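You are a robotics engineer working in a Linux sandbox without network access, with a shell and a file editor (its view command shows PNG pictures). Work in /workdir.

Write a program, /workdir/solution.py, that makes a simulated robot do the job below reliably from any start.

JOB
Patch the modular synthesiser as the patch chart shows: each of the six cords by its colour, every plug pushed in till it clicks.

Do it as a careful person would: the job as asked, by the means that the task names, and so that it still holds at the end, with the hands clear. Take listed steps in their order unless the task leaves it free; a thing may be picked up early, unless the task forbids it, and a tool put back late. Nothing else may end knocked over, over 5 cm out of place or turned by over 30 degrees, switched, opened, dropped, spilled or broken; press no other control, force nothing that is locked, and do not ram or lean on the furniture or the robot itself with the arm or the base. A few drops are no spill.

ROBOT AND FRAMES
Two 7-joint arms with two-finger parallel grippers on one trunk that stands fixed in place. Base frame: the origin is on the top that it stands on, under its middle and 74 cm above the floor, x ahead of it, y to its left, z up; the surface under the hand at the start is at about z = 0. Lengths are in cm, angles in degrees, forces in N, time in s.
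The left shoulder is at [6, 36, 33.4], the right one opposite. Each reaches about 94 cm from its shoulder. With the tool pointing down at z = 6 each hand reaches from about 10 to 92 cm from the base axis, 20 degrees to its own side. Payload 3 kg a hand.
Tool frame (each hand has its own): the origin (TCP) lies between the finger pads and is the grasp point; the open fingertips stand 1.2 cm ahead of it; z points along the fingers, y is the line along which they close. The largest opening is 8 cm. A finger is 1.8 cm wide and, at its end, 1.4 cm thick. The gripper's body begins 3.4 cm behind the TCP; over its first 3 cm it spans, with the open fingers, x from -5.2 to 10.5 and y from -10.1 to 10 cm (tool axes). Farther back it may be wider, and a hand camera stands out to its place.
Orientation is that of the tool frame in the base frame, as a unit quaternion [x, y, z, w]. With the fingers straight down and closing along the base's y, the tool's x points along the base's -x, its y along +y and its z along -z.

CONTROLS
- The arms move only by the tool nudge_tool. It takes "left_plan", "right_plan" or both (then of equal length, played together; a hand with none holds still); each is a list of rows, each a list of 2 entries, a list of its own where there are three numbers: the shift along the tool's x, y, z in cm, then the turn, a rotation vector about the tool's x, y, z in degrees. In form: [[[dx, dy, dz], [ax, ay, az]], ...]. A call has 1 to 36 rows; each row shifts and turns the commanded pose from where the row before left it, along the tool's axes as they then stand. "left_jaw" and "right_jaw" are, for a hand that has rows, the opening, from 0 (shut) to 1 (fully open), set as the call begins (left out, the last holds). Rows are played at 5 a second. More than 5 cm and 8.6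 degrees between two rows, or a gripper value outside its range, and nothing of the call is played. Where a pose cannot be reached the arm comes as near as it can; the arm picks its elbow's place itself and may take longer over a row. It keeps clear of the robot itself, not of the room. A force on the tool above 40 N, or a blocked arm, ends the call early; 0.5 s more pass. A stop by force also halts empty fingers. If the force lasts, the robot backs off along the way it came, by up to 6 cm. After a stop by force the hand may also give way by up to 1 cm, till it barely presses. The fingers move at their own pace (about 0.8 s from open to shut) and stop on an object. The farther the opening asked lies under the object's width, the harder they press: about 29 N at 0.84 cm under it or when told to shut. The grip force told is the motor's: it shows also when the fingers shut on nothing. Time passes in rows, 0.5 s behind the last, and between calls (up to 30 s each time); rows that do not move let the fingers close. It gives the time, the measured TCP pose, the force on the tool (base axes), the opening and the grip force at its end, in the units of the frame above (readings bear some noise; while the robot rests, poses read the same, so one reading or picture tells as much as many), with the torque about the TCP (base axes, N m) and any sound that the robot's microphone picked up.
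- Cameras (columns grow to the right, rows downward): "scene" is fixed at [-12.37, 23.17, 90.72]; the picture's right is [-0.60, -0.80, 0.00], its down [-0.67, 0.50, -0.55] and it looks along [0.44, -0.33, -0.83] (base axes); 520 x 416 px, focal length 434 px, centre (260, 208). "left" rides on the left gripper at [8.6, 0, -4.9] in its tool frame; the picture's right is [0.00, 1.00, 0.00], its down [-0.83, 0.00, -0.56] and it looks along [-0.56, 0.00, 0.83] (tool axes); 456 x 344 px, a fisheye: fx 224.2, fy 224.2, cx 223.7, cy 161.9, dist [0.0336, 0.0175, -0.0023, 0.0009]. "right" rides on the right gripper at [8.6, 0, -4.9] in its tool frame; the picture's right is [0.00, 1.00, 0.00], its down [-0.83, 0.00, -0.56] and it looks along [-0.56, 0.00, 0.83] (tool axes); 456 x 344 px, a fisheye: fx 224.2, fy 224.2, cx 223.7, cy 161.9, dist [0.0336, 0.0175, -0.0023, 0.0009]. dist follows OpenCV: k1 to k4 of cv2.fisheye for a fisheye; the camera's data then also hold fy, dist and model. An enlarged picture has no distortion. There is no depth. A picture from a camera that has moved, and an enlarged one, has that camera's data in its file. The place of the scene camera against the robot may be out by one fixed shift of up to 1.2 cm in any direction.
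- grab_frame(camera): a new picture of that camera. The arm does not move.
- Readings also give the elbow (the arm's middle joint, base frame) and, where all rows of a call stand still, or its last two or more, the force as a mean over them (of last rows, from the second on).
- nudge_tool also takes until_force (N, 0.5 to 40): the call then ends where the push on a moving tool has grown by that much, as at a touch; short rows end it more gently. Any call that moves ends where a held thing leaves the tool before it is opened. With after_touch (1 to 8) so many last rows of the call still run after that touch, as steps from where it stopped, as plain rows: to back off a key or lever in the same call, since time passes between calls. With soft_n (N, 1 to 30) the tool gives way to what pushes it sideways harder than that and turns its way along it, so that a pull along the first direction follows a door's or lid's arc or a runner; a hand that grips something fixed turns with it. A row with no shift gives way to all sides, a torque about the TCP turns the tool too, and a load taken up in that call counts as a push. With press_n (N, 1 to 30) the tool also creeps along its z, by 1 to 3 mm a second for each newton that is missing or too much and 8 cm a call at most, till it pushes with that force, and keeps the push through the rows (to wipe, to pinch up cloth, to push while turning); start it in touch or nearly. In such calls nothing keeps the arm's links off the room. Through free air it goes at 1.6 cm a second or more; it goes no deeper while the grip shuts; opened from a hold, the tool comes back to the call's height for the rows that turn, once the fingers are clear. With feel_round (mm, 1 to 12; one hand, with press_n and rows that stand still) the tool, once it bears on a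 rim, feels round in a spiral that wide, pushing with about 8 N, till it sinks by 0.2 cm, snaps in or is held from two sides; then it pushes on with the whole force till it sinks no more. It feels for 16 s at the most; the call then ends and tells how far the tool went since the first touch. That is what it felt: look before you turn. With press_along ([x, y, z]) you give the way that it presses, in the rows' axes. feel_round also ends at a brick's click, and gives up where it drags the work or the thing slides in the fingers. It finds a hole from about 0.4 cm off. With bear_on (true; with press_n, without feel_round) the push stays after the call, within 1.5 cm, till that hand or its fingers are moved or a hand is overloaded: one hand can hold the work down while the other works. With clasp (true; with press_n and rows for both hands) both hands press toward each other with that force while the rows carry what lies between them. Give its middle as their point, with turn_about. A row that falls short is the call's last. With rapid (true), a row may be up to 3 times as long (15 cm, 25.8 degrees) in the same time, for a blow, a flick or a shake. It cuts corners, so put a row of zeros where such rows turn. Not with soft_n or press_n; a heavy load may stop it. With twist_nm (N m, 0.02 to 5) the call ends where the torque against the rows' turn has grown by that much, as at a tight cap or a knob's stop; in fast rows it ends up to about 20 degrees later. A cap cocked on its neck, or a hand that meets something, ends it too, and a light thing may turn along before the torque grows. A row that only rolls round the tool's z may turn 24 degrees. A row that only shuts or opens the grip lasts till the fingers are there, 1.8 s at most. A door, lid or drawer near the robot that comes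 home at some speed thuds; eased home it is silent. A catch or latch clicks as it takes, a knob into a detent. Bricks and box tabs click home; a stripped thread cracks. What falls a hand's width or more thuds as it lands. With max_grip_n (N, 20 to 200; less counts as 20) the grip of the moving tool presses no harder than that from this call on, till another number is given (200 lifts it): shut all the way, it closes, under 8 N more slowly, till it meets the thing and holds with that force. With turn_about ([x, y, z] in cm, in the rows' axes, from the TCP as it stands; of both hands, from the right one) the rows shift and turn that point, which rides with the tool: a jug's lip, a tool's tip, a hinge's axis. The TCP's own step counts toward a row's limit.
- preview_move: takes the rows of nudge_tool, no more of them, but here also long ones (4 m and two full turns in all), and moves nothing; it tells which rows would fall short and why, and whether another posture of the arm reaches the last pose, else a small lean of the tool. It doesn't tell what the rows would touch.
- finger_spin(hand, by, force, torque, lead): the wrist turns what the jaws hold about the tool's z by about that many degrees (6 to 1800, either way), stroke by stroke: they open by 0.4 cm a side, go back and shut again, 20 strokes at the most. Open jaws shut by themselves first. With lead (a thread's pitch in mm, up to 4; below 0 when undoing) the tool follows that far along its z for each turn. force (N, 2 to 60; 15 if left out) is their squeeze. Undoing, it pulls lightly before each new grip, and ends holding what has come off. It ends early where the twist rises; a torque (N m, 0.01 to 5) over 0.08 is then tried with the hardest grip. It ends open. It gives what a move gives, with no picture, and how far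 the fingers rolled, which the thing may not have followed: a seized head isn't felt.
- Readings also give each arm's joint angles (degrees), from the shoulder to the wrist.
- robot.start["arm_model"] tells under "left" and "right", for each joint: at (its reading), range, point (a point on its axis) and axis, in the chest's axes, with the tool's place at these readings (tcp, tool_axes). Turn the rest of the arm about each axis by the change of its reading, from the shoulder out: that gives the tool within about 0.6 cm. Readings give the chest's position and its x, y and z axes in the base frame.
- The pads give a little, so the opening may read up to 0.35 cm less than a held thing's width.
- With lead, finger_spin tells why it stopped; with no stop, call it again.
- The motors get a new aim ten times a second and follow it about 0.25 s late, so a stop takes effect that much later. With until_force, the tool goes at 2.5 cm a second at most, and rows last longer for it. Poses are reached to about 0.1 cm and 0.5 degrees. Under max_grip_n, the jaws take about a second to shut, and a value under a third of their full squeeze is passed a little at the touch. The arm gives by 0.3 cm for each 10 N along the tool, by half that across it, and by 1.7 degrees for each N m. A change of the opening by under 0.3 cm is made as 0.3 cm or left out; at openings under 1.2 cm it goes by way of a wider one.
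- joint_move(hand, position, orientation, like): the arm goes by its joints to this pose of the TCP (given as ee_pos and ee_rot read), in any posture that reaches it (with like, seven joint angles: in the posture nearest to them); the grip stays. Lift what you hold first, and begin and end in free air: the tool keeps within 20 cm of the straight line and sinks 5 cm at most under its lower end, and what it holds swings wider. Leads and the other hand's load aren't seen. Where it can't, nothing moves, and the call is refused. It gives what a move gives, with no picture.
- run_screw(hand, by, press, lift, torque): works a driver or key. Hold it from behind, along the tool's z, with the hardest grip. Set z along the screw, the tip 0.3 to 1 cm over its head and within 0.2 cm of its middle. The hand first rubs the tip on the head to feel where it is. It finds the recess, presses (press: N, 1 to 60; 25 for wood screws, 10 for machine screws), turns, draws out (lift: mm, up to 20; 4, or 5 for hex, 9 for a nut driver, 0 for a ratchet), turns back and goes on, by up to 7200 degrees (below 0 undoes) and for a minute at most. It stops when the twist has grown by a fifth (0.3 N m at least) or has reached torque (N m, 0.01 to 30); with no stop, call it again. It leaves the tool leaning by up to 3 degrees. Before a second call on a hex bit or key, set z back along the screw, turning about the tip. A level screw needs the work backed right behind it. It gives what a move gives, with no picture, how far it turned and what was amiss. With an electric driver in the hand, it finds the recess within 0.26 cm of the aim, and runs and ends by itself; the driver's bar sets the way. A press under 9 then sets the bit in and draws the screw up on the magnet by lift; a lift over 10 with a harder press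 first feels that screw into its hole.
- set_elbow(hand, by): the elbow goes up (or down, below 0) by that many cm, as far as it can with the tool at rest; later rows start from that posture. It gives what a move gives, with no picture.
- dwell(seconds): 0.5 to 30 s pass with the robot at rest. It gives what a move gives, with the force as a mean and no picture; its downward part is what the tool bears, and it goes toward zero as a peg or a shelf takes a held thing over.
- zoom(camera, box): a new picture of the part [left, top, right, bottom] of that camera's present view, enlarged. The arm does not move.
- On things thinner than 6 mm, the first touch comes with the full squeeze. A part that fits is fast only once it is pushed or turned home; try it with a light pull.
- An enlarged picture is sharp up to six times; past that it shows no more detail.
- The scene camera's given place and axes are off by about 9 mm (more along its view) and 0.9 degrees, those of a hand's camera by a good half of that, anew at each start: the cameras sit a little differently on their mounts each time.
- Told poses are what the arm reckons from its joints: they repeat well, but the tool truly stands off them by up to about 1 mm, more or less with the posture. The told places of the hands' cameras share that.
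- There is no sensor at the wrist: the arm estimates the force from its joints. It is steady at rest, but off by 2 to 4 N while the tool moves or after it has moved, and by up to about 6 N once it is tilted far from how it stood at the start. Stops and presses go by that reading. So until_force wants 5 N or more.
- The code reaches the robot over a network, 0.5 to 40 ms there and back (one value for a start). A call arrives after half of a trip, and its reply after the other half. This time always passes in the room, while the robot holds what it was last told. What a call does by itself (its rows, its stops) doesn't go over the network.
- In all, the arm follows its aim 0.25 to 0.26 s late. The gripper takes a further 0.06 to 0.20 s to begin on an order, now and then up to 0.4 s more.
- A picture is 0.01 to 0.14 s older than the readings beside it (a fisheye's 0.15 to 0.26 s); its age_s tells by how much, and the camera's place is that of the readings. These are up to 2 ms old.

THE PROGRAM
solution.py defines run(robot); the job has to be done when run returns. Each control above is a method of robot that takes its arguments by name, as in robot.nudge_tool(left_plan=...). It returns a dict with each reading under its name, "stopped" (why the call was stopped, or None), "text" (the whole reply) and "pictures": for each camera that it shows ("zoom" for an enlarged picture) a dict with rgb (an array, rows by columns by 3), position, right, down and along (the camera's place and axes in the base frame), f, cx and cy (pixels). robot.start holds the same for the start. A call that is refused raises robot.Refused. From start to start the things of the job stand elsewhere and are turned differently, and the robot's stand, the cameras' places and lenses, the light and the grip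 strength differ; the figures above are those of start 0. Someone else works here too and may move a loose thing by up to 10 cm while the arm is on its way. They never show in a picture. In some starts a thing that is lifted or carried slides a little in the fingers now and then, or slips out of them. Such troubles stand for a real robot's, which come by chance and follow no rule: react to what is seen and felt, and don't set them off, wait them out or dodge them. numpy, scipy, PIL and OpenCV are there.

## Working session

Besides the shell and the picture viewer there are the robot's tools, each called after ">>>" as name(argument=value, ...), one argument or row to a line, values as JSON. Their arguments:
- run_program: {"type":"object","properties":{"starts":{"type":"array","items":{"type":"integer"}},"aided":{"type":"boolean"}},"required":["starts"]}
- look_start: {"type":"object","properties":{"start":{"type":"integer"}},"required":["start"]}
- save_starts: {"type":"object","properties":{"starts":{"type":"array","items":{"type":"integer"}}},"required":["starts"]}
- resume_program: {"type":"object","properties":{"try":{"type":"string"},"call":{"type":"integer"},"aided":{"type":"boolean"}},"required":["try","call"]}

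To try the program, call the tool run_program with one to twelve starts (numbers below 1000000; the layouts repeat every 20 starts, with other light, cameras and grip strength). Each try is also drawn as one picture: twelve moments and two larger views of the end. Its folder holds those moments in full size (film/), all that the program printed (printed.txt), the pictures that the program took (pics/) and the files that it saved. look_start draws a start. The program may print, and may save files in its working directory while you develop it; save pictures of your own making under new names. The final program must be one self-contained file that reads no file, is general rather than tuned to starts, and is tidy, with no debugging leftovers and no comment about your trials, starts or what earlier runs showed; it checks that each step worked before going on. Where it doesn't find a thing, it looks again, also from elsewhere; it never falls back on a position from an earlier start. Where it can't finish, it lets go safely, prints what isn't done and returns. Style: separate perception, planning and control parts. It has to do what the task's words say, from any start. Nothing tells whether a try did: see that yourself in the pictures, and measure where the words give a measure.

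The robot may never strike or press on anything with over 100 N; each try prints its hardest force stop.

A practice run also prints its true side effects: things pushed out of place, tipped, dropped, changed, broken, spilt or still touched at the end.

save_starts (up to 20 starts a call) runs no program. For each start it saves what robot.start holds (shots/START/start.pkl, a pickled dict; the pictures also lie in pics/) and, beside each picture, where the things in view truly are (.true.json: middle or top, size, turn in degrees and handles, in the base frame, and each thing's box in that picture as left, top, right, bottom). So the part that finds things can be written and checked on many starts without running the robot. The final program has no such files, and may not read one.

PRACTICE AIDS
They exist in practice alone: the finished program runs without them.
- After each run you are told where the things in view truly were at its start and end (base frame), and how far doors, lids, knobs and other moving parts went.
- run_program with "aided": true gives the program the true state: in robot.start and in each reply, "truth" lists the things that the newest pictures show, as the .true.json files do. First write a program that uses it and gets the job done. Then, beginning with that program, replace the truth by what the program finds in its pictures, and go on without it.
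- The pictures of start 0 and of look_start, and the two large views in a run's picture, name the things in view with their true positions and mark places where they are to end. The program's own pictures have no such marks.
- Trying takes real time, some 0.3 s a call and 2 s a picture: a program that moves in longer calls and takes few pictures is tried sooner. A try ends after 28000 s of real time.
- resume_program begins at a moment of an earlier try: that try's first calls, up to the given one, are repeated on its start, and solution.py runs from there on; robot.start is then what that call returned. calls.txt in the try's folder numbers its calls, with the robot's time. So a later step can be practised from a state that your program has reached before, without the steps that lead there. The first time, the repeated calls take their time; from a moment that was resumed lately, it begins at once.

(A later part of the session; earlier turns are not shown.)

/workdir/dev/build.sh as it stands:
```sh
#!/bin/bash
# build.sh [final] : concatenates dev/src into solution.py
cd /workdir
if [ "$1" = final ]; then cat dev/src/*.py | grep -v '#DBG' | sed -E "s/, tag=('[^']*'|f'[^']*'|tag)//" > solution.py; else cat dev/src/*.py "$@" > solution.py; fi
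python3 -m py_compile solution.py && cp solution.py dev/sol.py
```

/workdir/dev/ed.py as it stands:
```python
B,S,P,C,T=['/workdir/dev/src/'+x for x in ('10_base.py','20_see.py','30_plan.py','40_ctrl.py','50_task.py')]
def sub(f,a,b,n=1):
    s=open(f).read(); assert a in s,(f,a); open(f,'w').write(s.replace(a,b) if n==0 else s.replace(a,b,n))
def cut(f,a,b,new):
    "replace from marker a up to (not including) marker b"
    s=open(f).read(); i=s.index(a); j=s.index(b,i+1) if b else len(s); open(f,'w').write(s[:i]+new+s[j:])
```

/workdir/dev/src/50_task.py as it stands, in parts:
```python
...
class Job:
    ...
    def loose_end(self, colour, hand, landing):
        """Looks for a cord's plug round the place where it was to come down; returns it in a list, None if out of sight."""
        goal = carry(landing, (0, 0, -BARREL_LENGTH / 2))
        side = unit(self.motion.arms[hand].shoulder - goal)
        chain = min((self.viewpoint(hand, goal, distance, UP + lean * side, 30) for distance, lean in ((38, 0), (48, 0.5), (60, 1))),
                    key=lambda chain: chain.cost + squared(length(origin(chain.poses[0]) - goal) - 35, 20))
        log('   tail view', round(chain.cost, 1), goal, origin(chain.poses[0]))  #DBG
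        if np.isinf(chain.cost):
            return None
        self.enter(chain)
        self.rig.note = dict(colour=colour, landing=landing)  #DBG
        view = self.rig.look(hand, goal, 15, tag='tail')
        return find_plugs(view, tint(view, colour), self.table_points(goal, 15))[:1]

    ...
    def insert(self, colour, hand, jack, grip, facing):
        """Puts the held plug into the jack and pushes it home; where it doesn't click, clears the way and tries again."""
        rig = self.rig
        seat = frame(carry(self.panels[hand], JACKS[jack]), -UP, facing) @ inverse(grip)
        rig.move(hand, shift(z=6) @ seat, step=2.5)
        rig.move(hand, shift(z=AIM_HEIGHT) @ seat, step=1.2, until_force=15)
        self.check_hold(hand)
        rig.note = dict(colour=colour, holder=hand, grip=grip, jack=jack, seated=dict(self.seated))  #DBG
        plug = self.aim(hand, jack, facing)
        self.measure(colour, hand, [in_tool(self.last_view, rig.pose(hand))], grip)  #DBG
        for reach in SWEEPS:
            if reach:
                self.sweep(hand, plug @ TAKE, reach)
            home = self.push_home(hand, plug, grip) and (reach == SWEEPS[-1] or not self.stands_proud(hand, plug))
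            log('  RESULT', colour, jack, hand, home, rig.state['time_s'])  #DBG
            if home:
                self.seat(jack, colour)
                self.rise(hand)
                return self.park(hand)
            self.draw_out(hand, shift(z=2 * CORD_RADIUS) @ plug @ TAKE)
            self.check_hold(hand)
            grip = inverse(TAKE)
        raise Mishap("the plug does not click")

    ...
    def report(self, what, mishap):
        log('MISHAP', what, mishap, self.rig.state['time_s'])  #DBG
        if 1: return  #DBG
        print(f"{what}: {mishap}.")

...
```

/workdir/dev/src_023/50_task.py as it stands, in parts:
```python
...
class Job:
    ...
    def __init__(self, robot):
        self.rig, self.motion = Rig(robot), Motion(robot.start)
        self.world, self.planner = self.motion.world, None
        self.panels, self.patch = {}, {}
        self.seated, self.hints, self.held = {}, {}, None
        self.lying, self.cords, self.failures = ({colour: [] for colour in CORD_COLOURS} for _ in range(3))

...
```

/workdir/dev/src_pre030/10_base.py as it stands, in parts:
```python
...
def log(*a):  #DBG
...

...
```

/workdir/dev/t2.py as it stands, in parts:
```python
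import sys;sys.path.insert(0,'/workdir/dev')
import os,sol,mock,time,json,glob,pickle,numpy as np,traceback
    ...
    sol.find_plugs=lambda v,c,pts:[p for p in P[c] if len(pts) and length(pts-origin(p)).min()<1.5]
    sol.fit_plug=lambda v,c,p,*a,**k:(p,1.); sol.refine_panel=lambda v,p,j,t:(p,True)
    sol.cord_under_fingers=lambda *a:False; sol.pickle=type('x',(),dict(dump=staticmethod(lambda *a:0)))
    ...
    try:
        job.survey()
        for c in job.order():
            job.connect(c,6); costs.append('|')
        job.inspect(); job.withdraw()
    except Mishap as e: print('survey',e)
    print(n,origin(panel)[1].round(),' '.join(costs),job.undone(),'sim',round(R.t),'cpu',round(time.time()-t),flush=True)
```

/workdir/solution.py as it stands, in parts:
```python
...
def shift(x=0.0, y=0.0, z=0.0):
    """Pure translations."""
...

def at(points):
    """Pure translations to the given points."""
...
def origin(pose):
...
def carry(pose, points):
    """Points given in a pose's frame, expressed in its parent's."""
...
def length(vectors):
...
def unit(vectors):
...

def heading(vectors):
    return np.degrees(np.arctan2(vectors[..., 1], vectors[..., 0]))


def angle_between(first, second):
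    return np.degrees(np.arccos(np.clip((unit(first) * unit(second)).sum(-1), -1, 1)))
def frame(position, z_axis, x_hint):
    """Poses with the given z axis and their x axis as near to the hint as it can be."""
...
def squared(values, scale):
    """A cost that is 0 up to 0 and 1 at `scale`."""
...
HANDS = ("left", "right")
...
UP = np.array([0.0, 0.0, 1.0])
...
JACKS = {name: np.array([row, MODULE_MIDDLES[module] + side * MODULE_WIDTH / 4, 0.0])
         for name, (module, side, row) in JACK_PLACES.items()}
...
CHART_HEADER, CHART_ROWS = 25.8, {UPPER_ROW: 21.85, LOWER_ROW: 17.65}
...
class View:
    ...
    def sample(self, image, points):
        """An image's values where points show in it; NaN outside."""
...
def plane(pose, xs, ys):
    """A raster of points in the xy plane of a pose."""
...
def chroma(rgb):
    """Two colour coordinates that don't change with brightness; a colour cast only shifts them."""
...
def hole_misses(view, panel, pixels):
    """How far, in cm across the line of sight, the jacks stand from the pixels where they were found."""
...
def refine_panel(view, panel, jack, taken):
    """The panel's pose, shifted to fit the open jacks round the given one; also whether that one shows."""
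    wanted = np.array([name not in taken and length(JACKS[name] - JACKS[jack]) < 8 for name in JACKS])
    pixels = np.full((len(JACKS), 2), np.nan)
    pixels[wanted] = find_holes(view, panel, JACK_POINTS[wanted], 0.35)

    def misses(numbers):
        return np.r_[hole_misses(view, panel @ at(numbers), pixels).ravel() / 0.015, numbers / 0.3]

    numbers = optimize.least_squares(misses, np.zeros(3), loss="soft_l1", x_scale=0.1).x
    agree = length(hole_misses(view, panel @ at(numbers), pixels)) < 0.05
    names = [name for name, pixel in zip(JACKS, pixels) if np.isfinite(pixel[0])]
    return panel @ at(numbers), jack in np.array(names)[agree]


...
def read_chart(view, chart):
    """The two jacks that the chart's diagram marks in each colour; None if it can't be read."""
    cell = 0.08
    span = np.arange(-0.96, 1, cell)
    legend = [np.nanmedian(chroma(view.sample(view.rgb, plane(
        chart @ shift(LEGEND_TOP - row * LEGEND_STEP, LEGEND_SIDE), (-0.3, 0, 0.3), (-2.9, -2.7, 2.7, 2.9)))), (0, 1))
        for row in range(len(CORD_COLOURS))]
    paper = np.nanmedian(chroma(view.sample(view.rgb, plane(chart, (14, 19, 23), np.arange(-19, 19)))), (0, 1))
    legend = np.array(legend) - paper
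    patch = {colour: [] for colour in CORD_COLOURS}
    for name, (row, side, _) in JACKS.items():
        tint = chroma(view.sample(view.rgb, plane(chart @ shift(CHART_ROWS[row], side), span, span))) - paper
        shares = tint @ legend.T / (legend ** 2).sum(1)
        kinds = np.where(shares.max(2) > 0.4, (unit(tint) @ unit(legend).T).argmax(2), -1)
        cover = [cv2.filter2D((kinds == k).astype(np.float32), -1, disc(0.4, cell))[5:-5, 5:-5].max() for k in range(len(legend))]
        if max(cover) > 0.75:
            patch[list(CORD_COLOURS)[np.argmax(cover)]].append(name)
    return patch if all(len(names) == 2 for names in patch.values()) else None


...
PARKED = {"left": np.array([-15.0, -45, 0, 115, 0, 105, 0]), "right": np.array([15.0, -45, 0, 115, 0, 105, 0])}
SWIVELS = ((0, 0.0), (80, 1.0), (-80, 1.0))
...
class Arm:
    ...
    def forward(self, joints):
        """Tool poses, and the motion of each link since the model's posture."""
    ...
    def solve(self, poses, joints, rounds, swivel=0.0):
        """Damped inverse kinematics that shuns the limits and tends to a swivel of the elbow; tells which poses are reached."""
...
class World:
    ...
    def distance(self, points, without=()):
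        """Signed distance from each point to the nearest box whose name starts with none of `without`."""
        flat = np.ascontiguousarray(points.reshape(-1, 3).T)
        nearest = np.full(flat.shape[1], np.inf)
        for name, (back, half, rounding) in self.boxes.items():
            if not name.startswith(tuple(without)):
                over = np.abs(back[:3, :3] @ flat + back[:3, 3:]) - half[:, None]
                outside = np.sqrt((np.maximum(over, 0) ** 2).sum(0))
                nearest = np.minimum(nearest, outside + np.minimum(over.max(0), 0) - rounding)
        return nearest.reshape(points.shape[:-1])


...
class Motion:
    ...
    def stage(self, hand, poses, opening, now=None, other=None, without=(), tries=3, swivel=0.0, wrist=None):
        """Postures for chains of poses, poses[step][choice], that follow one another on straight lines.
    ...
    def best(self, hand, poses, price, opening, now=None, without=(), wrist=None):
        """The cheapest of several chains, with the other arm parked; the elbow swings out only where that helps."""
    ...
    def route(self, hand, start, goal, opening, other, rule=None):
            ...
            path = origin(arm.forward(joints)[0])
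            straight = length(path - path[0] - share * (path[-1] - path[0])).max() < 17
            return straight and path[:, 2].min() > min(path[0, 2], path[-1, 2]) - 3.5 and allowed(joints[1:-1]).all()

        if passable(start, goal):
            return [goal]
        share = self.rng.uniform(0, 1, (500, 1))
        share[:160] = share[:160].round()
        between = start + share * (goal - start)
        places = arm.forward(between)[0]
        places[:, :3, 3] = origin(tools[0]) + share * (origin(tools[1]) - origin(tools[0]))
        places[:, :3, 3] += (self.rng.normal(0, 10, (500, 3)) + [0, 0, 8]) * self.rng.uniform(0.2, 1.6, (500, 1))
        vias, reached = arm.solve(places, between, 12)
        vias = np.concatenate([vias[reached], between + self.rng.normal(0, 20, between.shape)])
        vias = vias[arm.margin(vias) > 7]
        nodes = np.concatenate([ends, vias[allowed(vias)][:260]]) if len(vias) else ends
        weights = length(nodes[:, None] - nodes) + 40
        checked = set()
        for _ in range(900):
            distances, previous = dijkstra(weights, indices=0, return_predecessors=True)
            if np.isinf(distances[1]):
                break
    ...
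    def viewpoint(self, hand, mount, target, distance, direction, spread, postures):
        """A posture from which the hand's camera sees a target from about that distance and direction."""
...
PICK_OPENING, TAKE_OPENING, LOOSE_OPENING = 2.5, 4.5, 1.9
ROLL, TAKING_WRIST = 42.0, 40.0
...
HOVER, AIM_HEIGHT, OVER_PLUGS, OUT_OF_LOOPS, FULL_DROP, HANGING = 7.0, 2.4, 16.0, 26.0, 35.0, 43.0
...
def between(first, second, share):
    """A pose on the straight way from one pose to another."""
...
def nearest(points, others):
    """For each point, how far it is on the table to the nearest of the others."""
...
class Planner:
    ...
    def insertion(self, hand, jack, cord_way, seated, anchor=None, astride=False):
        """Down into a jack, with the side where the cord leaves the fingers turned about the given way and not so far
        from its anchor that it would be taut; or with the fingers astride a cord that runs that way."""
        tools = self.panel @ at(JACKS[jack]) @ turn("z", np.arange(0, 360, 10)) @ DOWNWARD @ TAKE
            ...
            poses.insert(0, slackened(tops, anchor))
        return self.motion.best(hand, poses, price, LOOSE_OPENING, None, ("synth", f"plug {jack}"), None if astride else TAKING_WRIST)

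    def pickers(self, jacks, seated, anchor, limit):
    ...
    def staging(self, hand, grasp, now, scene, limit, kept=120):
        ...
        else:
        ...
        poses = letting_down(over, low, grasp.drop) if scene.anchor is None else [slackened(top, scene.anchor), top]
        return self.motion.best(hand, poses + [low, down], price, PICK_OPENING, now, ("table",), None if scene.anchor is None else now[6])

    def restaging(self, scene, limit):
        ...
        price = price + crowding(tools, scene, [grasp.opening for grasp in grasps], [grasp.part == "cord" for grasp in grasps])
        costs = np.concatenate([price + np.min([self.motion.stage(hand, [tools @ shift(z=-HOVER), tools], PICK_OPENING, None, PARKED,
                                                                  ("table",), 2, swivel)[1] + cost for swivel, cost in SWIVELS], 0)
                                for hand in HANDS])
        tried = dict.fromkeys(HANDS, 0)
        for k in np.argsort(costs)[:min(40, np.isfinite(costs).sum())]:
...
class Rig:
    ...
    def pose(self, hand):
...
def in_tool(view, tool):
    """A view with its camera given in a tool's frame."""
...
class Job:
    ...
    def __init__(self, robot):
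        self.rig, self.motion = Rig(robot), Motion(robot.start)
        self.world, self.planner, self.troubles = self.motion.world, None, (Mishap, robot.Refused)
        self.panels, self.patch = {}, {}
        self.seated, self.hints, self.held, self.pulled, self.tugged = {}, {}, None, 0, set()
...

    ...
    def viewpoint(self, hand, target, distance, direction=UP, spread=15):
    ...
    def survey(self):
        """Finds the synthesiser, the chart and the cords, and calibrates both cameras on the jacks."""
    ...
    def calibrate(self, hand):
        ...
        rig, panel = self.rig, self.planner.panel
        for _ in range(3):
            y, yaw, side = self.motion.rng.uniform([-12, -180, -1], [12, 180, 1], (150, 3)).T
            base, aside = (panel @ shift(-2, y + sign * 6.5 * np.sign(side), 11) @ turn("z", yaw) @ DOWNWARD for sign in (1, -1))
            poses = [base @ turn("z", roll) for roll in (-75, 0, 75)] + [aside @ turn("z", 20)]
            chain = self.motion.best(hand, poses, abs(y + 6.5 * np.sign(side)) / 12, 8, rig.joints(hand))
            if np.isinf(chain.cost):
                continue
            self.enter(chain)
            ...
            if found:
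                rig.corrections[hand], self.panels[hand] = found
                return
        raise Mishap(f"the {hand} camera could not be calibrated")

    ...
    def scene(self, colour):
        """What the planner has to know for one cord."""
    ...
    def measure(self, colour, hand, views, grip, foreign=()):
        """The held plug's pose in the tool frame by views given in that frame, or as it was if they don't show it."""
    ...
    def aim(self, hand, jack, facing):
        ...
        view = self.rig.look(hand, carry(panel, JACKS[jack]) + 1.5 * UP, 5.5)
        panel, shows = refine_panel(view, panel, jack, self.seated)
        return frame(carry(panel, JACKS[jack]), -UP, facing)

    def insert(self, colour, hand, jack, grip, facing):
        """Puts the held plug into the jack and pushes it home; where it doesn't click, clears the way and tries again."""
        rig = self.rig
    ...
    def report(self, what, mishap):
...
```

```bash
cd /workdir; for n in 1124 1278 1296 1796; do sed -n ${n}p solution.py; done; cat > tmp/e1.py <<'E'
import sys; sys.path.insert(0,'/workdir/dev')
from ed import *
sub(B,'''def heading(vectors):
    return np.degrees(np.arctan2(vectors[..., 1], vectors[..., 0]))


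''','''def heading(vectors):  #DBG
    return np.degrees(np.arctan2(vectors[..., 1], vectors[..., 0]))  #DBG
''')
sub(S,'''round the given one; also whether that one shows."""''','''round the given one."""''')
sub(S,'''    agree = length(hole_misses(view, panel @ at(numbers), pixels)) < 0.05
    names = [name for name, pixel in zip(JACKS, pixels) if np.isfinite(pixel[0])]
''','''    names = [name for name, pixel in zip(JACKS, pixels) if np.isfinite(pixel[0])]  #DBG
''')
sub(S,"    return panel @ at(numbers), jack in np.array(names)[agree]\n","    return panel @ at(numbers)\n")
sub(T,'''        panel, shows = refine_panel(view, panel, jack, self.seated)
        log('  aim', jack, shows)  #DBG
        self.last_view = view  #DBG
        return frame(carry(panel, JACKS[jack]), -UP, facing)
''','''        return frame(carry(refine_panel(view, panel, jack, self.seated), JACKS[jack]), -UP, facing)
''')
sub(T,"        self.measure(colour, hand, [in_tool(self.last_view, rig.pose(hand))], grip)  #DBG\n","")
sub(S,"        tint = chroma(view.sample(view.rgb, plane(chart @ shift(CHART_ROWS","        ink = chroma(view.sample(view.rgb, plane(chart @ shift(CHART_ROWS")
sub(S,"shares = tint @ legend.T","shares = ink @ legend.T"); sub(S,"(unit(tint) @ unit(legend).T)","(unit(ink) @ unit(legend).T)")
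sub(P,"        nearest = np.full(flat.shape[1], np.inf)","        least = np.full(flat.shape[1], np.inf)")
sub(P,"                nearest = np.minimum(nearest, outside","                least = np.minimum(least, outside")
sub(P,"        return nearest.reshape(points","        return least.reshape(points")
sub(P,'''        between = start + share * (goal - start)
        places = arm.forward(between)[0]''','''        blends = start + share * (goal - start)
        places = arm.forward(blends)[0]''')
sub(P,"arm.solve(places, between, 12)","arm.solve(places, blends, 12)")
sub(P,"between + self.rng.normal(0, 20, between.shape)","blends + self.rng.normal(0, 20, blends.shape)")
sub(P,'''        return self.motion.best(hand, poses, price, LOOSE_OPENING, None, ("synth", f"plug {jack}"), None if astride else TAKING_WRIST)
''','''        wrist = None if astride else TAKING_WRIST
        return self.motion.best(hand, poses, price, LOOSE_OPENING, None, ("synth", f"plug {jack}"), wrist)
''')
sub(P,'''        return self.motion.best(hand, poses + [low, down], price, PICK_OPENING, now, ("table",), None if scene.anchor is None else now[6])
''','''        wrist = None if scene.anchor is None else now[6]
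        return self.motion.best(hand, poses + [low, down], price, PICK_OPENING, now, ("table",), wrist)
''')
cut(P,"        costs = np.concatenate([price + np.min([self.motion.stage","        tried = dict.fromkeys(HANDS, 0)",'''        poses = [tools @ shift(z=-HOVER), tools]
        efforts = [[self.motion.stage(hand, poses, PICK_OPENING, None, PARKED, ("table",), 2, swivel)[1] + cost
                    for swivel, cost in SWIVELS] for hand in HANDS]
        costs = (price + np.min(efforts, 1)).ravel()
''')
sub(T,'''        self.world, self.planner, self.troubles = self.motion.world, None, (Mishap, robot.Refused)
''','''        self.world, self.planner = self.motion.world, None
        self.troubles = (Mishap, robot.Refused, ValueError)
''')
sub(T,'''                rig.corrections[hand], self.panels[hand] = found
''','''                rig.corrections[hand], self.panels[hand] = rig.corrections[hand] @ found[0], found[1]
''')
sub(T,'''    try:
        job.survey()
    except job.troubles as mishap:
        job.report("Surveying the table", mishap)
''','''    for _ in range(3):
        try:
            job.survey()
            break
        except job.troubles as mishap:
            job.report("Surveying the table", mishap)
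''')
sub(T,"        log('MISHAP', what, mishap, self.rig.state['time_s'])  #DBG\n","        log('MISHAP', what, mishap, self.rig.state['time_s'])  #DBG\n        if isinstance(mishap, ValueError): import traceback; log('BUG', traceback.format_exc()); print('BUG', mishap)  #DBG\n")
E
python3 tmp/e1.py; sed -i 's/sol.refine_panel=lambda v,p,j,t:(p,True)/sol.refine_panel=lambda v,p,j,t:p/' dev/t2.py; dev/build.sh final; awk 'length>132{print FNR": "$0}' solution.py; sed -n 1,24p solution.py; grep -n -B3 -A3 "^def angle_between" solution.py
```

```text
        return self.motion.best(hand, poses, price, LOOSE_OPENING, None, ("synth", f"plug {jack}"), None if astride else TAKING_WRIST)
        return self.motion.best(hand, poses + [low, down], price, PICK_OPENING, now, ("table",), None if scene.anchor is None else now[6])
        costs = np.concatenate([price + np.min([self.motion.stage(hand, [tools @ shift(z=-HOVER), tools], PICK_OPENING, None, PARKED,
        chain = min((self.viewpoint(hand, goal, distance, UP + lean * side, 30) for distance, lean in ((38, 0), (48, 0.5), (60, 1))),
1794:         chain = min((self.viewpoint(hand, goal, distance, UP + lean * side, 30) for distance, lean in ((38, 0), (48, 0.5), (60, 1))),
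"""Patch a modular synthesiser as its chart shows.

A plug lies on its side but has to go in from above, so one hand picks it up and passes it to
the other, which takes it lengthwise, measures how it sits in the fingers and pushes it home.
Lengths are in cm, angles in degrees; poses are 4x4 matrices and may come in batches.
"""
from collections import namedtuple

import cv2
import numpy as np
from scipy import ndimage, optimize
from scipy.sparse.csgraph import dijkstra
from scipy.spatial import cKDTree
from scipy.spatial.transform import Rotation

# ======================================================================================
# Geometry and the shapes of the things in the job
# ======================================================================================


def shift(x=0.0, y=0.0, z=0.0):
    """Pure translations."""
    offset = np.stack(np.broadcast_arrays(x, y, z), -1)
    result = np.tile(np.eye(4), offset.shape[:-1] + (1, 1))
77-    return Rotation.from_matrix(pose[..., :3, :3]).as_rotvec(degrees=True)
78-
79-
80:def angle_between(first, second):
81-    return np.degrees(np.arccos(np.clip((unit(first) * unit(second)).sum(-1), -1, 1)))
82-
83-
```

```bash
cd /workdir; cat > tmp/e1.py <<'E'
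import sys; sys.path.insert(0,'/workdir/dev')
from ed import *
cut(T,"        chain = min((self.viewpoint(hand, goal, distance, UP + lean","        log('   tail view'",'''        chains = (self.viewpoint(hand, goal, distance, UP + lean * side, 30) for distance, lean in ((38, 0), (48, 0.5), (60, 1)))
        chain = min(chains, key=lambda chain: chain.cost + squared(length(origin(chain.poses[0]) - goal) - 35, 20))
''')
E
python3 tmp/e1.py; dev/build.sh final; awk 'length>132{print FNR": "$0}' solution.py; cp solution.py dev/final_032.py; dev/build.sh; cd tmp/m; (KEEL=0.1 SC=2 timeout 400 python3 ../../dev/t2.py 0 0 5 > a.txt 2>&1 &  KEEL=0.1 SC=2 timeout 400 python3 ../../dev/t2.py 0 8 9 > b.txt 2>&1; wait); cut -c1-330 a.txt b.txt; cd ../..; cp -r dev/src dev/src_032
```

```text
0 -16.0 (rc0:5) r1/0/6 r1/0/3 | (rb0:2) R r2/0/7 [tpko] (lb0:4) R r1/0/7 PROUD r1/0/3 | (rb0:3) r1/0/4 r2/0/3 | (rb0:2) r2/0/4 r1/0/4 | r2/0/4 r2/0/5 | r1/1/7 (rb0:3) r2/0/5 [nfwftla] (rb0:3) r1/0/4 | [] sim 1557 cpu 65
5 -18.0 (rc0:3) R r1/0/8 r1/0/3 [tpko] (lb0:14) (rb1:6) r2/0/4 | (rb0:2) R r0/0/6 (rb0:2) r1/0/4 | r1/0/3 r2/0/4 PROUD PROUD | r2/0/3 r1/0/3 | (lb0:2) r2/0/5 r3/0/5 | r2/0/5 r1/0/4 | [] sim 1508 cpu 54
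8 -16.0 (rc0:3) r1/0/3 r1/0/3 | (rb0:2) r1/0/3 r1/0/4 | (rc0:4) r0/0/4 r2/0/4 | (rc0:3) r0/0/3 r1/0/4 | (lb0:3) r2/0/3 r2/0/5 [tpko] (lb0:1) r1/0/3 | r2/0/5 r2/0/4 | [] sim 1416 cpu 66
9 -16.0 (rc0:3) r1/0/3 r1/0/3 | (rc0:1) r1/0/3 r1/0/4 [nfwftla] (rb0:1) r0/0/3 | (rb0:2) r1/0/3 r3/0/5 | r2/0/3 [tpko] (lb0:1) r1/0/2 r1/0/3 | r2/0/4 r2/0/4 [tpko] (lb0:1) r1/0/3 | r2/0/4 r1/0/4 | [] sim 1455 cpu 62
```

>>> run_program(
  starts=[132,133,134,135,136,137,138,139,141,145,146,147],
  aided=false,
)

```text
start 132: the program ran to its end; ended at 1792 s after 929 calls; force stops 0; side effects: none; picture: runs/032_start132/film.png
truly, at the start (base frame, cm): red patch cord middle [10.7, 10.3, 0.2]; red patch plug middle [12.5, -0.6, 0.6], turned -160.0 degrees; red patch plug middle [16.2, 0.8, 0.6], turned -160.0 degrees; yellow patch cord middle [26.1, 20.7, 0.2]; yellow patch plug middle [24.8, 9.8, 0.6], turned 3.0 degrees; yellow patch plug middle [28.8, 10.0, 0.6], turned 3.0 degrees; blue patch cord middle [38.6, 26.4, 0.2]; blue patch plug middle [35.6, 15.8, 0.6], turned 175.0 degrees; blue patch plug middle [39.6, 15.5, 0.6], turned -6.0 degrees; green patch cord middle [20.8, -53.3, 0.2]; green patch plug middle [20.5, -42.3, 0.6], turned -10.0 degrees; green patch plug middle [24.5, -42.9, 0.6], turned 171.0 degrees; orange patch cord middle [32.1, -58.0, 0.2]; orange patch plug middle [29.7, -47.2, 0.6], turned 2.0 degrees; orange patch plug middle [33.7, -47.1, 0.6], turned 2.0 degrees; purple patch cord middle [49.7, -48.3, 0.2]
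truly, at the end (base frame, cm): red patch cord middle [38.4, 0.0, 8.9]; red patch plug middle [32.3, -5.1, 6.2], turned 80.0 degrees; red patch plug middle [32.3, 1.7, 6.2], turned -166.0 degrees; yellow patch cord middle [37.0, -5.6, 9.9]; yellow patch plug middle [28.5, -1.7, 6.2], turned 169.0 degrees; yellow patch plug middle [32.3, -11.9, 6.2], turned 75.0 degrees; blue patch cord middle [33.8, -17.1, 11.3]; blue patch plug middle [28.5, -6.8, 6.2], turned -159.0 degrees; blue patch plug middle [28.5, -27.2, 6.3], turned 5.0 degrees; green patch cord middle [34.9, -22.0, 8.2]; green patch plug middle [32.3, -25.5, 6.2], turned -47.0 degrees; green patch plug middle [32.3, -22.1, 6.2], turned 179.0 degrees; orange patch cord middle [35.6, -36.1, 10.7]; orange patch plug middle [32.3, -28.9, 6.3], turned 19.0 degrees; orange patch plug middle [32.3, -32.3, 6.2], turned -25.0 degrees; purple patch cord middle [32.9, -23.5, 10.5]
All six cords are patched.

start 133: the program ran to its end; ended at 3490 s after 1703 calls; force stops 0; side effects: pc green a on the floor; pc green b on the floor; picture: runs/032_start133/film.png
truly, at the start (base frame, cm): red patch cord middle [8.9, 17.1, 0.2]; red patch plug middle [9.4, 6.2, 0.6], turned -167.0 degrees; red patch plug middle [13.3, 7.0, 0.6], turned -167.0 degrees; yellow patch cord middle [35.0, 17.9, 0.2]; yellow patch plug middle [29.0, 7.9, 0.6], turned -21.0 degrees; yellow patch plug middle [33.3, 7.8, 0.6], turned -25.0 degrees; blue patch cord middle [37.4, 21.8, 0.4]; blue patch plug middle [38.6, 10.5, 0.6], turned 2.0 degrees; blue patch plug middle [42.8, 12.5, 0.6], turned 14.0 degrees; green patch cord middle [18.5, -52.5, 0.2]; green patch plug middle [18.3, -41.5, 0.6], turned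 -10.0 degrees; green patch plug middle [22.3, -42.1, 0.6], turned 171.0 degrees; orange patch cord middle [27.8, -53.6, 0.2]; orange patch plug middle [27.0, -42.6, 0.6], turned -7.0 degrees; orange patch plug middle [31.0, -43.0, 0.6], turned -7.0 degrees; purple patch cord middle [39.8, -52.1, 0.2]
truly, at the end (base frame, cm): red patch cord middle [37.3, -0.1, 8.2]; red patch plug middle [32.3, -5.1, 6.2], turned 169.0 degrees; red patch plug middle [32.3, 1.7, 6.2], turned 47.0 degrees; yellow patch cord middle [36.2, -5.0, 8.5]; yellow patch plug middle [32.3, -11.9, 6.2], turned 175.0 degrees; yellow patch plug middle [28.5, -1.7, 6.2], turned -173.0 degrees; blue patch cord middle [31.5, -18.8, 8.4]; blue patch plug middle [28.5, -27.2, 6.2], turned 160.0 degrees; blue patch plug middle [28.5, -6.8, 6.2], turned 53.0 degrees; green patch cord middle [-17.3, -63.8, -73.6]; green patch plug middle [-9.9, -61.9, -73.2], turned -176.0 degrees; green patch plug middle [-17.8, -66.6, -73.1], turned 111.0 degrees; orange patch cord middle [27.8, -53.6, 0.2]; orange patch plug middle [27.0, -42.6, 0.6], turned 174.0 degrees; orange patch plug middle [31.0, -43.0, 0.6], turned -6.0 degrees; purple patch cord middle [32.8, -23.6, 10.3]
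truly, parts that move: modular synthesiser glide knob turns from 0 (shut) to 270 (open) degrees: 135 at the start, 135 to 135 on the way, 135 at the end; modular synthesiser tune knob turns from 0 (shut) to 270 (open) degrees: 135 at the start, 135 to 135 on the way, 135 at the end; modular synthesiser gain knob turns from 0 (shut) to 270 (open) degrees: 135 at the start, 135 to 135 on the way, 135 at the end; modular synthesiser cutoff knob turns from 0 (shut) to 270 (open) degrees: 135 at the start, 135 to 135 on the way, 135 at the end; modular synthesiser decay knob turns from 0 (shut) to 270 (open) degrees: 135 at the start, 135 to 135 on the way, 135 at the end
Not patched: green, orange

start 134: the program ran to its end; ended at 2357 s after 1192 calls; force stops 2, the hardest at 45 N; side effects: none; picture: runs/032_start134/film.png
truly, at the start (base frame, cm): red patch cord middle [20.7, 52.2, 0.2]; red patch plug middle [19.5, 41.3, 0.6], turned -176.0 degrees; red patch plug middle [23.4, 41.6, 0.6], turned -176.0 degrees; yellow patch cord middle [28.6, 51.7, 0.2]; yellow patch plug middle [27.4, 40.7, 0.6], turned 4.0 degrees; yellow patch plug middle [31.4, 41.0, 0.6], turned 4.0 degrees; blue patch cord middle [39.2, 54.0, 0.2]; blue patch plug middle [37.5, 43.2, 0.6], turned -178.0 degrees; blue patch plug middle [41.5, 43.3, 0.6], turned 1.0 degrees; green patch cord middle [6.2, -17.0, 0.2]; green patch plug middle [9.7, -6.4, 0.6], turned -29.0 degrees; green patch plug middle [13.1, -8.6, 0.6], turned 161.0 degrees; orange patch cord middle [25.2, -13.0, 0.5]; orange patch plug middle [19.9, -7.4, 0.6], turned -165.0 degrees; orange patch plug middle [15.4, -5.5, 0.8], turned -78.0 degrees; purple patch cord middle [57.4, -23.7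, 0.2]
truly, at the end (base frame, cm): red patch cord middle [35.9, 25.1, 7.8]; red patch plug middle [32.3, 24.9, 6.2], turned 124.0 degrees; red patch plug middle [32.3, 31.7, 6.2], turned 31.0 degrees; yellow patch cord middle [28.7, 24.7, 8.6]; yellow patch plug middle [28.5, 28.3, 6.3], turned -72.0 degrees; yellow patch plug middle [32.3, 18.1, 6.2], turned -7.0 degrees; blue patch cord middle [34.1, 12.6, 10.2]; blue patch plug middle [28.5, 23.2, 6.2], turned 143.0 degrees; blue patch plug middle [28.5, 2.8, 6.2], turned 169.0 degrees; green patch cord middle [35.1, 0.9, 7.3]; green patch plug middle [32.3, 7.9, 6.2], turned 5.0 degrees; green patch plug middle [32.3, 4.5, 6.2], turned -73.0 degrees; orange patch cord middle [36.6, -5.1, 7.9]; orange patch plug middle [32.3, -2.3, 6.2], turned -19.0 degrees; orange patch plug middle [32.3, 1.1, 6.2], turned -18.0 degrees; purple patch cord middle [27.2, 5.9, 10.6]
All six cords are patched.

start 135: the program ran to its end; ended at 1917 s after 973 calls; force stops 1, the hardest at 40 N; side effects: none; picture: runs/032_start135/film.png
truly, at the start (base frame, cm): red patch cord middle [17.5, 20.6, 0.2]; red patch plug middle [11.6, 11.3, 0.6], turned 158.0 degrees; red patch plug middle [15.3, 9.8, 0.6], turned 158.0 degrees; yellow patch cord middle [31.6, 29.0, 0.2]; yellow patch plug middle [30.6, 18.1, 0.6], turned 5.0 degrees; yellow patch plug middle [34.6, 18.4, 0.6], turned 4.0 degrees; blue patch cord middle [50.5, 23.0, 0.2]; blue patch plug middle [42.7, 15.2, 0.6], turned 146.0 degrees; blue patch plug middle [46.0, 12.9, 0.6], turned -35.0 degrees; green patch cord middle [28.1, -52.2, 0.2]; green patch plug middle [21.9, -43.1, 0.6], turned 23.0 degrees; green patch plug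 middle [25.5, -41.5, 0.6], turned 24.0 degrees; orange patch cord middle [23.8, -40.3, 0.4]; orange patch plug middle [19.9, -30.7, 0.6], turned -155.0 degrees; orange patch plug middle [23.5, -29.1, 0.6], turned 24.0 degrees; purple patch cord middle [44.2, -52.1, 0.2]
truly, at the end (base frame, cm): red patch cord middle [36.8, 1.2, 8.7]; red patch plug middle [32.3, 6.7, 6.2], turned 51.0 degrees; red patch plug middle [32.3, -0.1, 6.2], turned 0.0 degrees; yellow patch cord middle [36.3, -0.8, 8.3]; yellow patch plug middle [32.3, -6.9, 6.2], turned -174.0 degrees; yellow patch plug middle [28.5, 3.3, 6.2], turned -161.0 degrees; blue patch cord middle [33.3, -11.6, 10.9]; blue patch plug middle [28.5, -1.8, 6.2], turned -116.0 degrees; blue patch plug middle [28.5, -22.2, 6.2], turned 4.0 degrees; green patch cord middle [38.2, -19.9, 7.9]; green patch plug middle [32.3, -20.5, 6.2], turned 19.0 degrees; green patch plug middle [32.3, -17.1, 6.2], turned -45.0 degrees; orange patch cord middle [33.9, -31.4, 9.9]; orange patch plug middle [32.3, -27.3, 6.2], turned 107.0 degrees; orange patch plug middle [32.3, -23.9, 6.2], turned -57.0 degrees; purple patch cord middle [31.3, -18.8, 10.6]
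All six cords are patched.

start 136: the program ran to its end; ended at 2232 s after 1105 calls; force stops 0; side effects: none; picture: runs/032_start136/film.png
truly, at the start (base frame, cm): red patch cord middle [13.2, 15.7, 0.2]; red patch plug middle [9.0, 5.6, 0.6], turned 168.0 degrees; red patch plug middle [12.9, 4.7, 0.6], turned 168.0 degrees; yellow patch cord middle [22.8, 8.6, 0.2]; yellow patch plug middle [20.0, -1.8, 0.6], turned -9.0 degrees; yellow patch plug middle [23.9, -2.4, 0.6], turned -10.0 degrees; blue patch cord middle [46.9, 21.0, 0.2]; blue patch plug middle [40.2, 12.2, 0.6], turned 153.0 degrees; blue patch plug middle [43.7, 10.4, 0.6], turned -27.0 degrees; green patch cord middle [22.7, -55.8, 0.2]; green patch plug middle [20.1, -45.2, 0.6], turned 3.0 degrees; green patch plug middle [24.1, -44.9, 0.6], turned -177.0 degrees; orange patch cord middle [32.7, -59.5, 0.2]; orange patch plug middle [30.0, -48.8, 0.6], turned 3.0 degrees; orange patch plug middle [34.0, -48.6, 0.6], turned 4.0 degrees; purple patch cord middle [48.7, -54.8, 0.2]
truly, at the end (base frame, cm): red patch cord middle [38.1, -0.9, 8.7]; red patch plug middle [32.3, 1.7, 6.2], turned 47.0 degrees; red patch plug middle [32.3, -5.1, 6.2], turned -40.0 degrees; yellow patch cord middle [34.2, -10.0, 8.3]; yellow patch plug middle [32.3, -11.9, 6.2], turned 153.0 degrees; yellow patch plug middle [28.5, -1.7, 6.2], turned -174.0 degrees; blue patch cord middle [33.6, -16.0, 10.0]; blue patch plug middle [28.5, -6.8, 6.2], turned 169.0 degrees; blue patch plug middle [28.5, -27.2, 6.2], turned -132.0 degrees; green patch cord middle [38.4, -24.8, 7.5]; green patch plug middle [32.3, -22.1, 6.2], turned -12.0 degrees; green patch plug middle [32.3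, -25.5, 6.2], turned -51.0 degrees; orange patch cord middle [32.2, -35.6, 7.1]; orange patch plug middle [32.3, -28.9, 6.2], turned 145.0 degrees; orange patch plug middle [32.3, -32.3, 6.2], turned 4.0 degrees; purple patch cord middle [30.7, -23.4, 8.7]
All six cords are patched.

start 137: the program ran to its end; ended at 2035 s after 1085 calls; force stops 0; side effects: none; picture: runs/032_start137/film.png
truly, at the start (base frame, cm): red patch cord middle [9.6, 16.7, 0.2]; red patch plug middle [9.6, 5.7, 0.6], turned -169.0 degrees; red patch plug middle [13.5, 6.4, 0.6], turned -170.0 degrees; yellow patch cord middle [24.4, 19.8, 0.2]; yellow patch plug middle [25.7, 8.9, 0.6], turned 17.0 degrees; yellow patch plug middle [29.5, 10.0, 0.6], turned 16.0 degrees; blue patch cord middle [39.0, 24.0, 0.2]; blue patch plug middle [41.8, 13.4, 0.6], turned -154.0 degrees; blue patch plug middle [45.4, 15.1, 0.6], turned 25.0 degrees; green patch cord middle [20.6, -51.5, 0.2]; green patch plug middle [17.2, -41.0, 0.6], turned 7.0 degrees; green patch plug middle [21.2, -40.5, 0.6], turned -172.0 degrees; orange patch cord middle [33.5, -59.2, 0.2]; orange patch plug middle [30.5, -48.6, 0.6], turned 5.0 degrees; orange patch plug middle [34.4, -48.2, 0.6], turned 5.0 degrees; purple patch cord middle [48.9, -49.7, 0.2]
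truly, at the end (base frame, cm): red patch cord middle [38.4, -0.5, 8.2]; red patch plug middle [32.3, 1.7, 6.2], turned 156.0 degrees; red patch plug middle [32.3, -5.1, 6.2], turned -156.0 degrees; yellow patch cord middle [35.9, -3.5, 8.2]; yellow patch plug middle [28.5, -1.7, 6.3], turned -150.0 degrees; yellow patch plug middle [32.3, -11.9, 6.2], turned -51.0 degrees; blue patch cord middle [31.4, -14.2, 9.2]; blue patch plug middle [28.5, -6.8, 6.2], turned 11.0 degrees; blue patch plug middle [28.5, -27.2, 6.2], turned 2.0 degrees; green patch cord middle [34.6, -29.1, 7.8]; green patch plug middle [32.3, -22.1, 6.3], turned -37.0 degrees; green patch plug middle [32.3, -25.5, 6.2], turned -68.0 degrees; orange patch cord middle [35.9, -36.0, 10.8]; orange patch plug middle [32.3, -28.9, 6.2], turned -2.0 degrees; orange patch plug middle [32.3, -32.3, 6.3], turned -18.0 degrees; purple patch cord middle [26.6, -23.5, 8.2]
All six cords are patched.

start 138: the program ran to its end; ended at 1794 s after 953 calls; force stops 2, the hardest at 42 N; side effects: none; picture: runs/032_start138/film.png
truly, at the start (base frame, cm): red patch cord middle [22.7, 19.8, 0.2]; red patch plug middle [15.7, 11.4, 0.6], turned 151.0 degrees; red patch plug middle [19.1, 9.4, 0.6], turned 150.0 degrees; yellow patch cord middle [31.2, 29.1, 0.2]; yellow patch plug middle [28.0, 18.6, 0.6], turned -6.0 degrees; yellow patch plug middle [32.0, 18.1, 0.6], turned -7.0 degrees; blue patch cord middle [47.2, 33.6, 0.2]; blue patch plug middle [41.1, 24.5, 0.6], turned 157.0 degrees; blue patch plug middle [44.7, 22.9, 0.6], turned -24.0 degrees; green patch cord middle [23.6, -47.5, 0.2]; green patch plug middle [17.4, -38.4, 0.6], turned 24.0 degrees; green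 patch plug middle [21.0, -36.8, 0.6], turned -155.0 degrees; orange patch cord middle [35.4, -42.3, 0.2]; orange patch plug middle [27.9, -34.3, 0.6], turned 33.0 degrees; orange patch plug middle [31.3, -32.1, 0.6], turned 32.0 degrees; purple patch cord middle [40.2, -47.8, 0.4]
truly, at the end (base frame, cm): red patch cord middle [36.8, 12.3, 7.9]; red patch plug middle [32.3, 11.7, 6.2], turned -54.0 degrees; red patch plug middle [32.3, 4.9, 6.3], turned -87.0 degrees; yellow patch cord middle [35.8, 6.4, 8.5]; yellow patch plug middle [28.5, 8.3, 6.3], turned -166.0 degrees; yellow patch plug middle [32.3, -1.9, 6.2], turned -66.0 degrees; blue patch cord middle [32.5, -6.7, 9.6]; blue patch plug middle [28.5, 3.2, 6.2], turned -135.0 degrees; blue patch plug middle [28.5, -17.2, 6.2], turned -142.0 degrees; green patch cord middle [37.6, -16.2, 9.0]; green patch plug middle [32.3, -15.5, 6.2], turned 128.0 degrees; green patch plug middle [32.3, -12.1, 6.3], turned -134.0 degrees; orange patch cord middle [34.5, -26.3, 7.2]; orange patch plug middle [32.3, -18.9, 6.3], turned -81.0 degrees; orange patch plug middle [32.3, -22.3, 6.2], turned -106.0 degrees; purple patch cord middle [33.5, -12.8, 10.8]
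All six cords are patched.

start 139: the program ran to its end; ended at 2023 s after 1008 calls; force stops 0; side effects: none; picture: runs/032_start139/film.png
truly, at the start (base frame, cm): red patch cord middle [23.6, 35.3, 0.2]; red patch plug middle [18.9, 25.3, 0.6], turned -17.0 degrees; red patch plug middle [22.8, 24.3, 0.6], turned 165.0 degrees; yellow patch cord middle [25.4, 28.6, 0.4]; yellow patch plug middle [25.0, 17.3, 0.6], turned -159.0 degrees; yellow patch plug middle [28.7, 18.8, 0.6], turned -159.0 degrees; blue patch cord middle [46.2, 29.0, 0.2]; blue patch plug middle [41.7, 19.0, 0.6], turned 166.0 degrees; blue patch plug middle [45.6, 18.0, 0.6], turned -14.0 degrees; green patch cord middle [21.4, -37.6, 0.2]; green patch plug middle [16.9, -27.4, 0.6], turned -165.0 degrees; green patch plug middle [20.9, -26.7, 0.6], turned 12.0 degrees; orange patch cord middle [23.7, -47.5, 0.2]; orange patch plug middle [29.4, -38.0, 0.6], turned 145.0 degrees; orange patch plug middle [31.7, -40.1, 0.6], turned -39.0 degrees; purple patch cord middle [53.1, -44.1, 0.2]
truly, at the end (base frame, cm): red patch cord middle [37.7, 10.9, 8.7]; red patch plug middle [32.3, 4.9, 6.2], turned -126.0 degrees; red patch plug middle [32.3, 11.7, 6.2], turned -117.0 degrees; yellow patch cord middle [35.4, 1.5, 8.5]; yellow patch plug middle [32.3, -1.9, 6.2], turned 171.0 degrees; yellow patch plug middle [28.5, 8.3, 6.2], turned 170.0 degrees; blue patch cord middle [33.5, -6.9, 12.0]; blue patch plug middle [28.5, 3.2, 6.2], turned -133.0 degrees; blue patch plug middle [28.5, -17.2, 6.3], turned 14.0 degrees; green patch cord middle [37.5, -12.0, 9.2]; green patch plug middle [32.3, -15.5, 6.2], turned 139.0 degrees; green patch plug middle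 [32.3, -12.1, 6.2], turned 11.0 degrees; orange patch cord middle [37.6, -23.9, 8.3]; orange patch plug middle [32.3, -18.9, 6.2], turned 4.0 degrees; orange patch plug middle [32.3, -22.3, 6.2], turned -40.0 degrees; purple patch cord middle [28.1, -11.0, 9.5]
All six cords are patched.

start 141: the program ran to its end; ended at 1788 s after 926 calls; force stops 1, the hardest at 40 N; side effects: none; picture: runs/032_start141/film.png
truly, at the start (base frame, cm): red patch cord middle [13.0, 7.8, 0.2]; red patch plug middle [14.6, -3.1, 0.6], turned -161.0 degrees; red patch plug middle [18.4, -1.8, 0.6], turned -161.0 degrees; yellow patch cord middle [30.2, 20.1, 0.2]; yellow patch plug middle [25.4, 10.2, 0.6], turned -16.0 degrees; yellow patch plug middle [29.2, 9.1, 0.6], turned -16.0 degrees; blue patch cord middle [37.8, 16.8, 0.2]; blue patch plug middle [39.1, 5.9, 0.6], turned -162.0 degrees; blue patch plug middle [42.9, 7.1, 0.6], turned 17.0 degrees; green patch cord middle [9.2, -57.5, 0.2]; green patch plug middle [10.2, -46.5, 0.6], turned -16.0 degrees; green patch plug middle [14.0, -47.6, 0.6], turned 165.0 degrees; orange patch cord middle [28.8, -52.3, 0.2]; orange patch plug middle [22.9, -43.0, 0.6], turned 22.0 degrees; orange patch plug middle [26.6, -41.5, 0.6], turned 22.0 degrees; purple patch cord middle [39.1, -56.3, 0.2]
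truly, at the end (base frame, cm): red patch cord middle [32.0, -2.8, 8.3]; red patch plug middle [27.3, 1.7, 6.3], turned 42.0 degrees; red patch plug middle [27.3, -5.1, 6.2], turned -142.0 degrees; yellow patch cord middle [31.1, -4.6, 9.7]; yellow patch plug middle [23.5, -1.7, 6.2], turned -140.0 degrees; yellow patch plug middle [27.3, -11.9, 6.2], turned -42.0 degrees; blue patch cord middle [27.5, -17.4, 9.1]; blue patch plug middle [23.5, -27.2, 6.2], turned 158.0 degrees; blue patch plug middle [23.5, -6.8, 6.2], turned 173.0 degrees; green patch cord middle [32.0, -26.9, 8.3]; green patch plug middle [27.3, -25.5, 6.2], turned 151.0 degrees; green patch plug middle [27.3, -22.1, 6.2], turned 177.0 degrees; orange patch cord middle [26.1, -36.2, 7.9]; orange patch plug middle [27.3, -28.9, 6.2], turned 25.0 degrees; orange patch plug middle [27.3, -32.3, 6.2], turned -109.0 degrees; purple patch cord middle [28.1, -23.5, 10.7]
All six cords are patched.

start 145: the program ran to its end; ended at 1779 s after 925 calls; force stops 0; side effects: none; picture: runs/032_start145/film.png
truly, at the start (base frame, cm): red patch cord middle [19.0, 19.0, 0.2]; red patch plug middle [18.2, 8.0, 0.6], turned -173.0 degrees; red patch plug middle [22.1, 8.5, 0.6], turned -174.0 degrees; yellow patch cord middle [26.5, 20.6, 0.2]; yellow patch plug middle [26.0, 9.6, 0.6], turned 8.0 degrees; yellow patch plug middle [29.9, 10.1, 0.6], turned 7.0 degrees; blue patch cord middle [46.2, 23.8, 0.2]; blue patch plug middle [46.6, 12.8, 0.6], turned -167.0 degrees; blue patch plug middle [50.5, 13.7, 0.6], turned 12.0 degrees; green patch cord middle [21.2, -52.5, 0.2]; orange patch cord middle [26.8, -54.9, 0.4]; orange patch plug middle [29.7, -44.3, 0.6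], turned 157.0 degrees; orange patch plug middle [33.3, -46.0, 0.6], turned 155.0 degrees; purple patch cord middle [39.9, -59.6, 0.2]; purple patch plug middle [37.5, -48.8, 0.6], turned 2.0 degrees; purple patch plug middle [41.5, -48.7, 0.6], turned 2.0 degrees
truly, at the end (base frame, cm): red patch cord middle [37.3, 1.7, 7.3]; red patch plug middle [32.3, 1.7, 6.2], turned -138.0 degrees; red patch plug middle [32.3, -5.1, 6.2], turned -104.0 degrees; yellow patch cord middle [36.4, -4.6, 9.3]; yellow patch plug middle [28.5, -1.7, 6.2], turned -153.0 degrees; yellow patch plug middle [32.3, -11.9, 6.2], turned -47.0 degrees; blue patch cord middle [33.6, -15.8, 10.2]; blue patch plug middle [28.5, -6.8, 6.2], turned -70.0 degrees; blue patch plug middle [28.5, -27.2, 6.2], turned -121.0 degrees; green patch cord middle [34.3, -28.3, 7.5]; green patch plug middle [32.3, -25.5, 6.2], turned 128.0 degrees; green patch plug middle [32.3, -22.1, 6.2], turned 162.0 degrees; orange patch cord middle [33.6, -36.9, 10.2]; orange patch plug middle [32.3, -28.9, 6.2], turned 0.0 degrees; orange patch plug middle [32.3, -32.3, 6.5], turned -58.0 degrees; purple patch cord middle [32.6, -23.9, 10.8]
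All six cords are patched.

start 146: the program ran to its end; ended at 2545 s after 1198 calls; force stops 0; side effects: none; picture: runs/032_start146/film.png
truly, at the start (base frame, cm): red patch cord middle [23.0, 30.1, 0.2]; red patch plug middle [22.2, 19.2, 0.6], turned -173.0 degrees; red patch plug middle [26.1, 19.6, 0.6], turned -174.0 degrees; yellow patch cord middle [34.2, 30.5, 0.2]; yellow patch plug middle [30.5, 20.4, 0.6], turned -15.0 degrees; yellow patch plug middle [34.2, 19.3, 0.6], turned 172.0 degrees; blue patch cord middle [38.8, 33.1, 0.4]; blue patch plug middle [43.1, 22.9, 0.6], turned 28.0 degrees; blue patch plug middle [46.0, 25.1, 0.6], turned 32.0 degrees; green patch cord middle [22.5, -36.0, 0.2]; green patch plug middle [19.9, -25.3, 0.6], turned 3.0 degrees; green patch plug middle [23.9, -25.1, 0.6], turned -176.0 degrees; orange patch cord middle [31.1, -45.6, 0.2]; orange patch plug middle [28.0, -35.1, 0.6], turned 6.0 degrees; orange patch plug middle [32.0, -34.6, 0.6], turned 6.0 degrees; purple patch cord middle [44.3, -49.2, 0.2]
truly, at the end (base frame, cm): red patch cord middle [38.0, 6.7, 7.6]; red patch plug middle [32.3, 11.7, 6.2], turned 105.0 degrees; red patch plug middle [32.3, 4.9, 6.2], turned 98.0 degrees; yellow patch cord middle [35.5, 7.4, 9.2]; yellow patch plug middle [28.5, 8.3, 6.2], turned -138.0 degrees; yellow patch plug middle [32.3, -1.9, 6.2], turned -89.0 degrees; blue patch cord middle [34.1, -6.4, 10.0]; blue patch plug middle [28.5, 3.2, 6.2], turned -136.0 degrees; blue patch plug middle [28.5, -17.2, 6.2], turned -138.0 degrees; green patch cord middle [37.2, -15.5, 7.8]; green patch plug middle [32.3, -15.5, 6.2], turned -108.0 degrees; green patch plug middle [32.3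, -12.1, 6.2], turned -8.0 degrees; orange patch cord middle [38.3, -22.0, 8.6]; orange patch plug middle [32.3, -18.9, 6.2], turned 8.0 degrees; orange patch plug middle [32.3, -22.3, 6.3], turned 12.0 degrees; purple patch cord middle [33.2, -12.6, 10.2]
All six cords are patched.

start 147: the program ran to its end; ended at 5412 s after 2358 calls; force stops 7, the hardest at 96 N; side effects: none; picture: runs/032_start147/film.png
truly, at the start (base frame, cm): red patch cord middle [22.8, 29.8, 0.2]; red patch plug middle [16.7, 20.6, 0.6], turned 157.0 degrees; red patch plug middle [20.3, 19.0, 0.6], turned 157.0 degrees; yellow patch cord middle [37.1, 33.1, 0.2]; yellow patch plug middle [30.3, 24.5, 0.6], turned -28.0 degrees; yellow patch plug middle [33.8, 22.6, 0.6], turned -29.0 degrees; blue patch cord middle [49.4, 26.8, 0.2]; blue patch plug middle [45.0, 16.8, 0.6], turned 167.0 degrees; blue patch plug middle [48.9, 15.8, 0.6], turned -14.0 degrees; green patch cord middle [27.0, -41.0, 0.4]; green patch plug middle [20.0, -32.5, 0.6], turned -151.0 degrees; green patch plug middle [23.5, -30.6, 0.6], turned -154.0 degrees; orange patch cord middle [29.5, -45.5, 0.6]; orange patch plug middle [30.1, -34.1, 0.6], turned -19.0 degrees; orange patch plug middle [33.9, -35.9, 0.6], turned -14.0 degrees; purple patch cord middle [35.4, -44.1, 0.2]
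truly, at the end (base frame, cm): red patch cord middle [37.2, 8.4, 7.1]; red patch plug middle [32.3, 4.9, 6.2], turned -145.0 degrees; red patch plug middle [32.3, 11.7, 6.2], turned -170.0 degrees; yellow patch cord middle [35.5, 4.0, 7.3]; yellow patch plug middle [32.3, -1.9, 6.2], turned 97.0 degrees; yellow patch plug middle [28.5, 8.3, 6.2], turned -151.0 degrees; blue patch cord middle [33.2, -6.0, 7.5]; blue patch plug middle [28.5, -17.2, 6.2], turned -165.0 degrees; blue patch plug middle [28.5, 3.2, 6.2], turned -126.0 degrees; green patch cord middle [35.9, -12.4, 8.9]; green patch plug middle [32.3, -12.1, 6.2], turned -63.0 degrees; green patch plug middle [32.3, -15.5, 6.2], turned 104.0 degrees; orange patch cord middle [38.2, -21.1, 7.2]; orange patch plug middle [32.3, -22.3, 6.2], turned 60.0 degrees; orange patch plug middle [32.3, -18.9, 6.2], turned 147.0 degrees; purple patch cord middle [34.1, -13.5, 8.6]
All six cords are patched.
```

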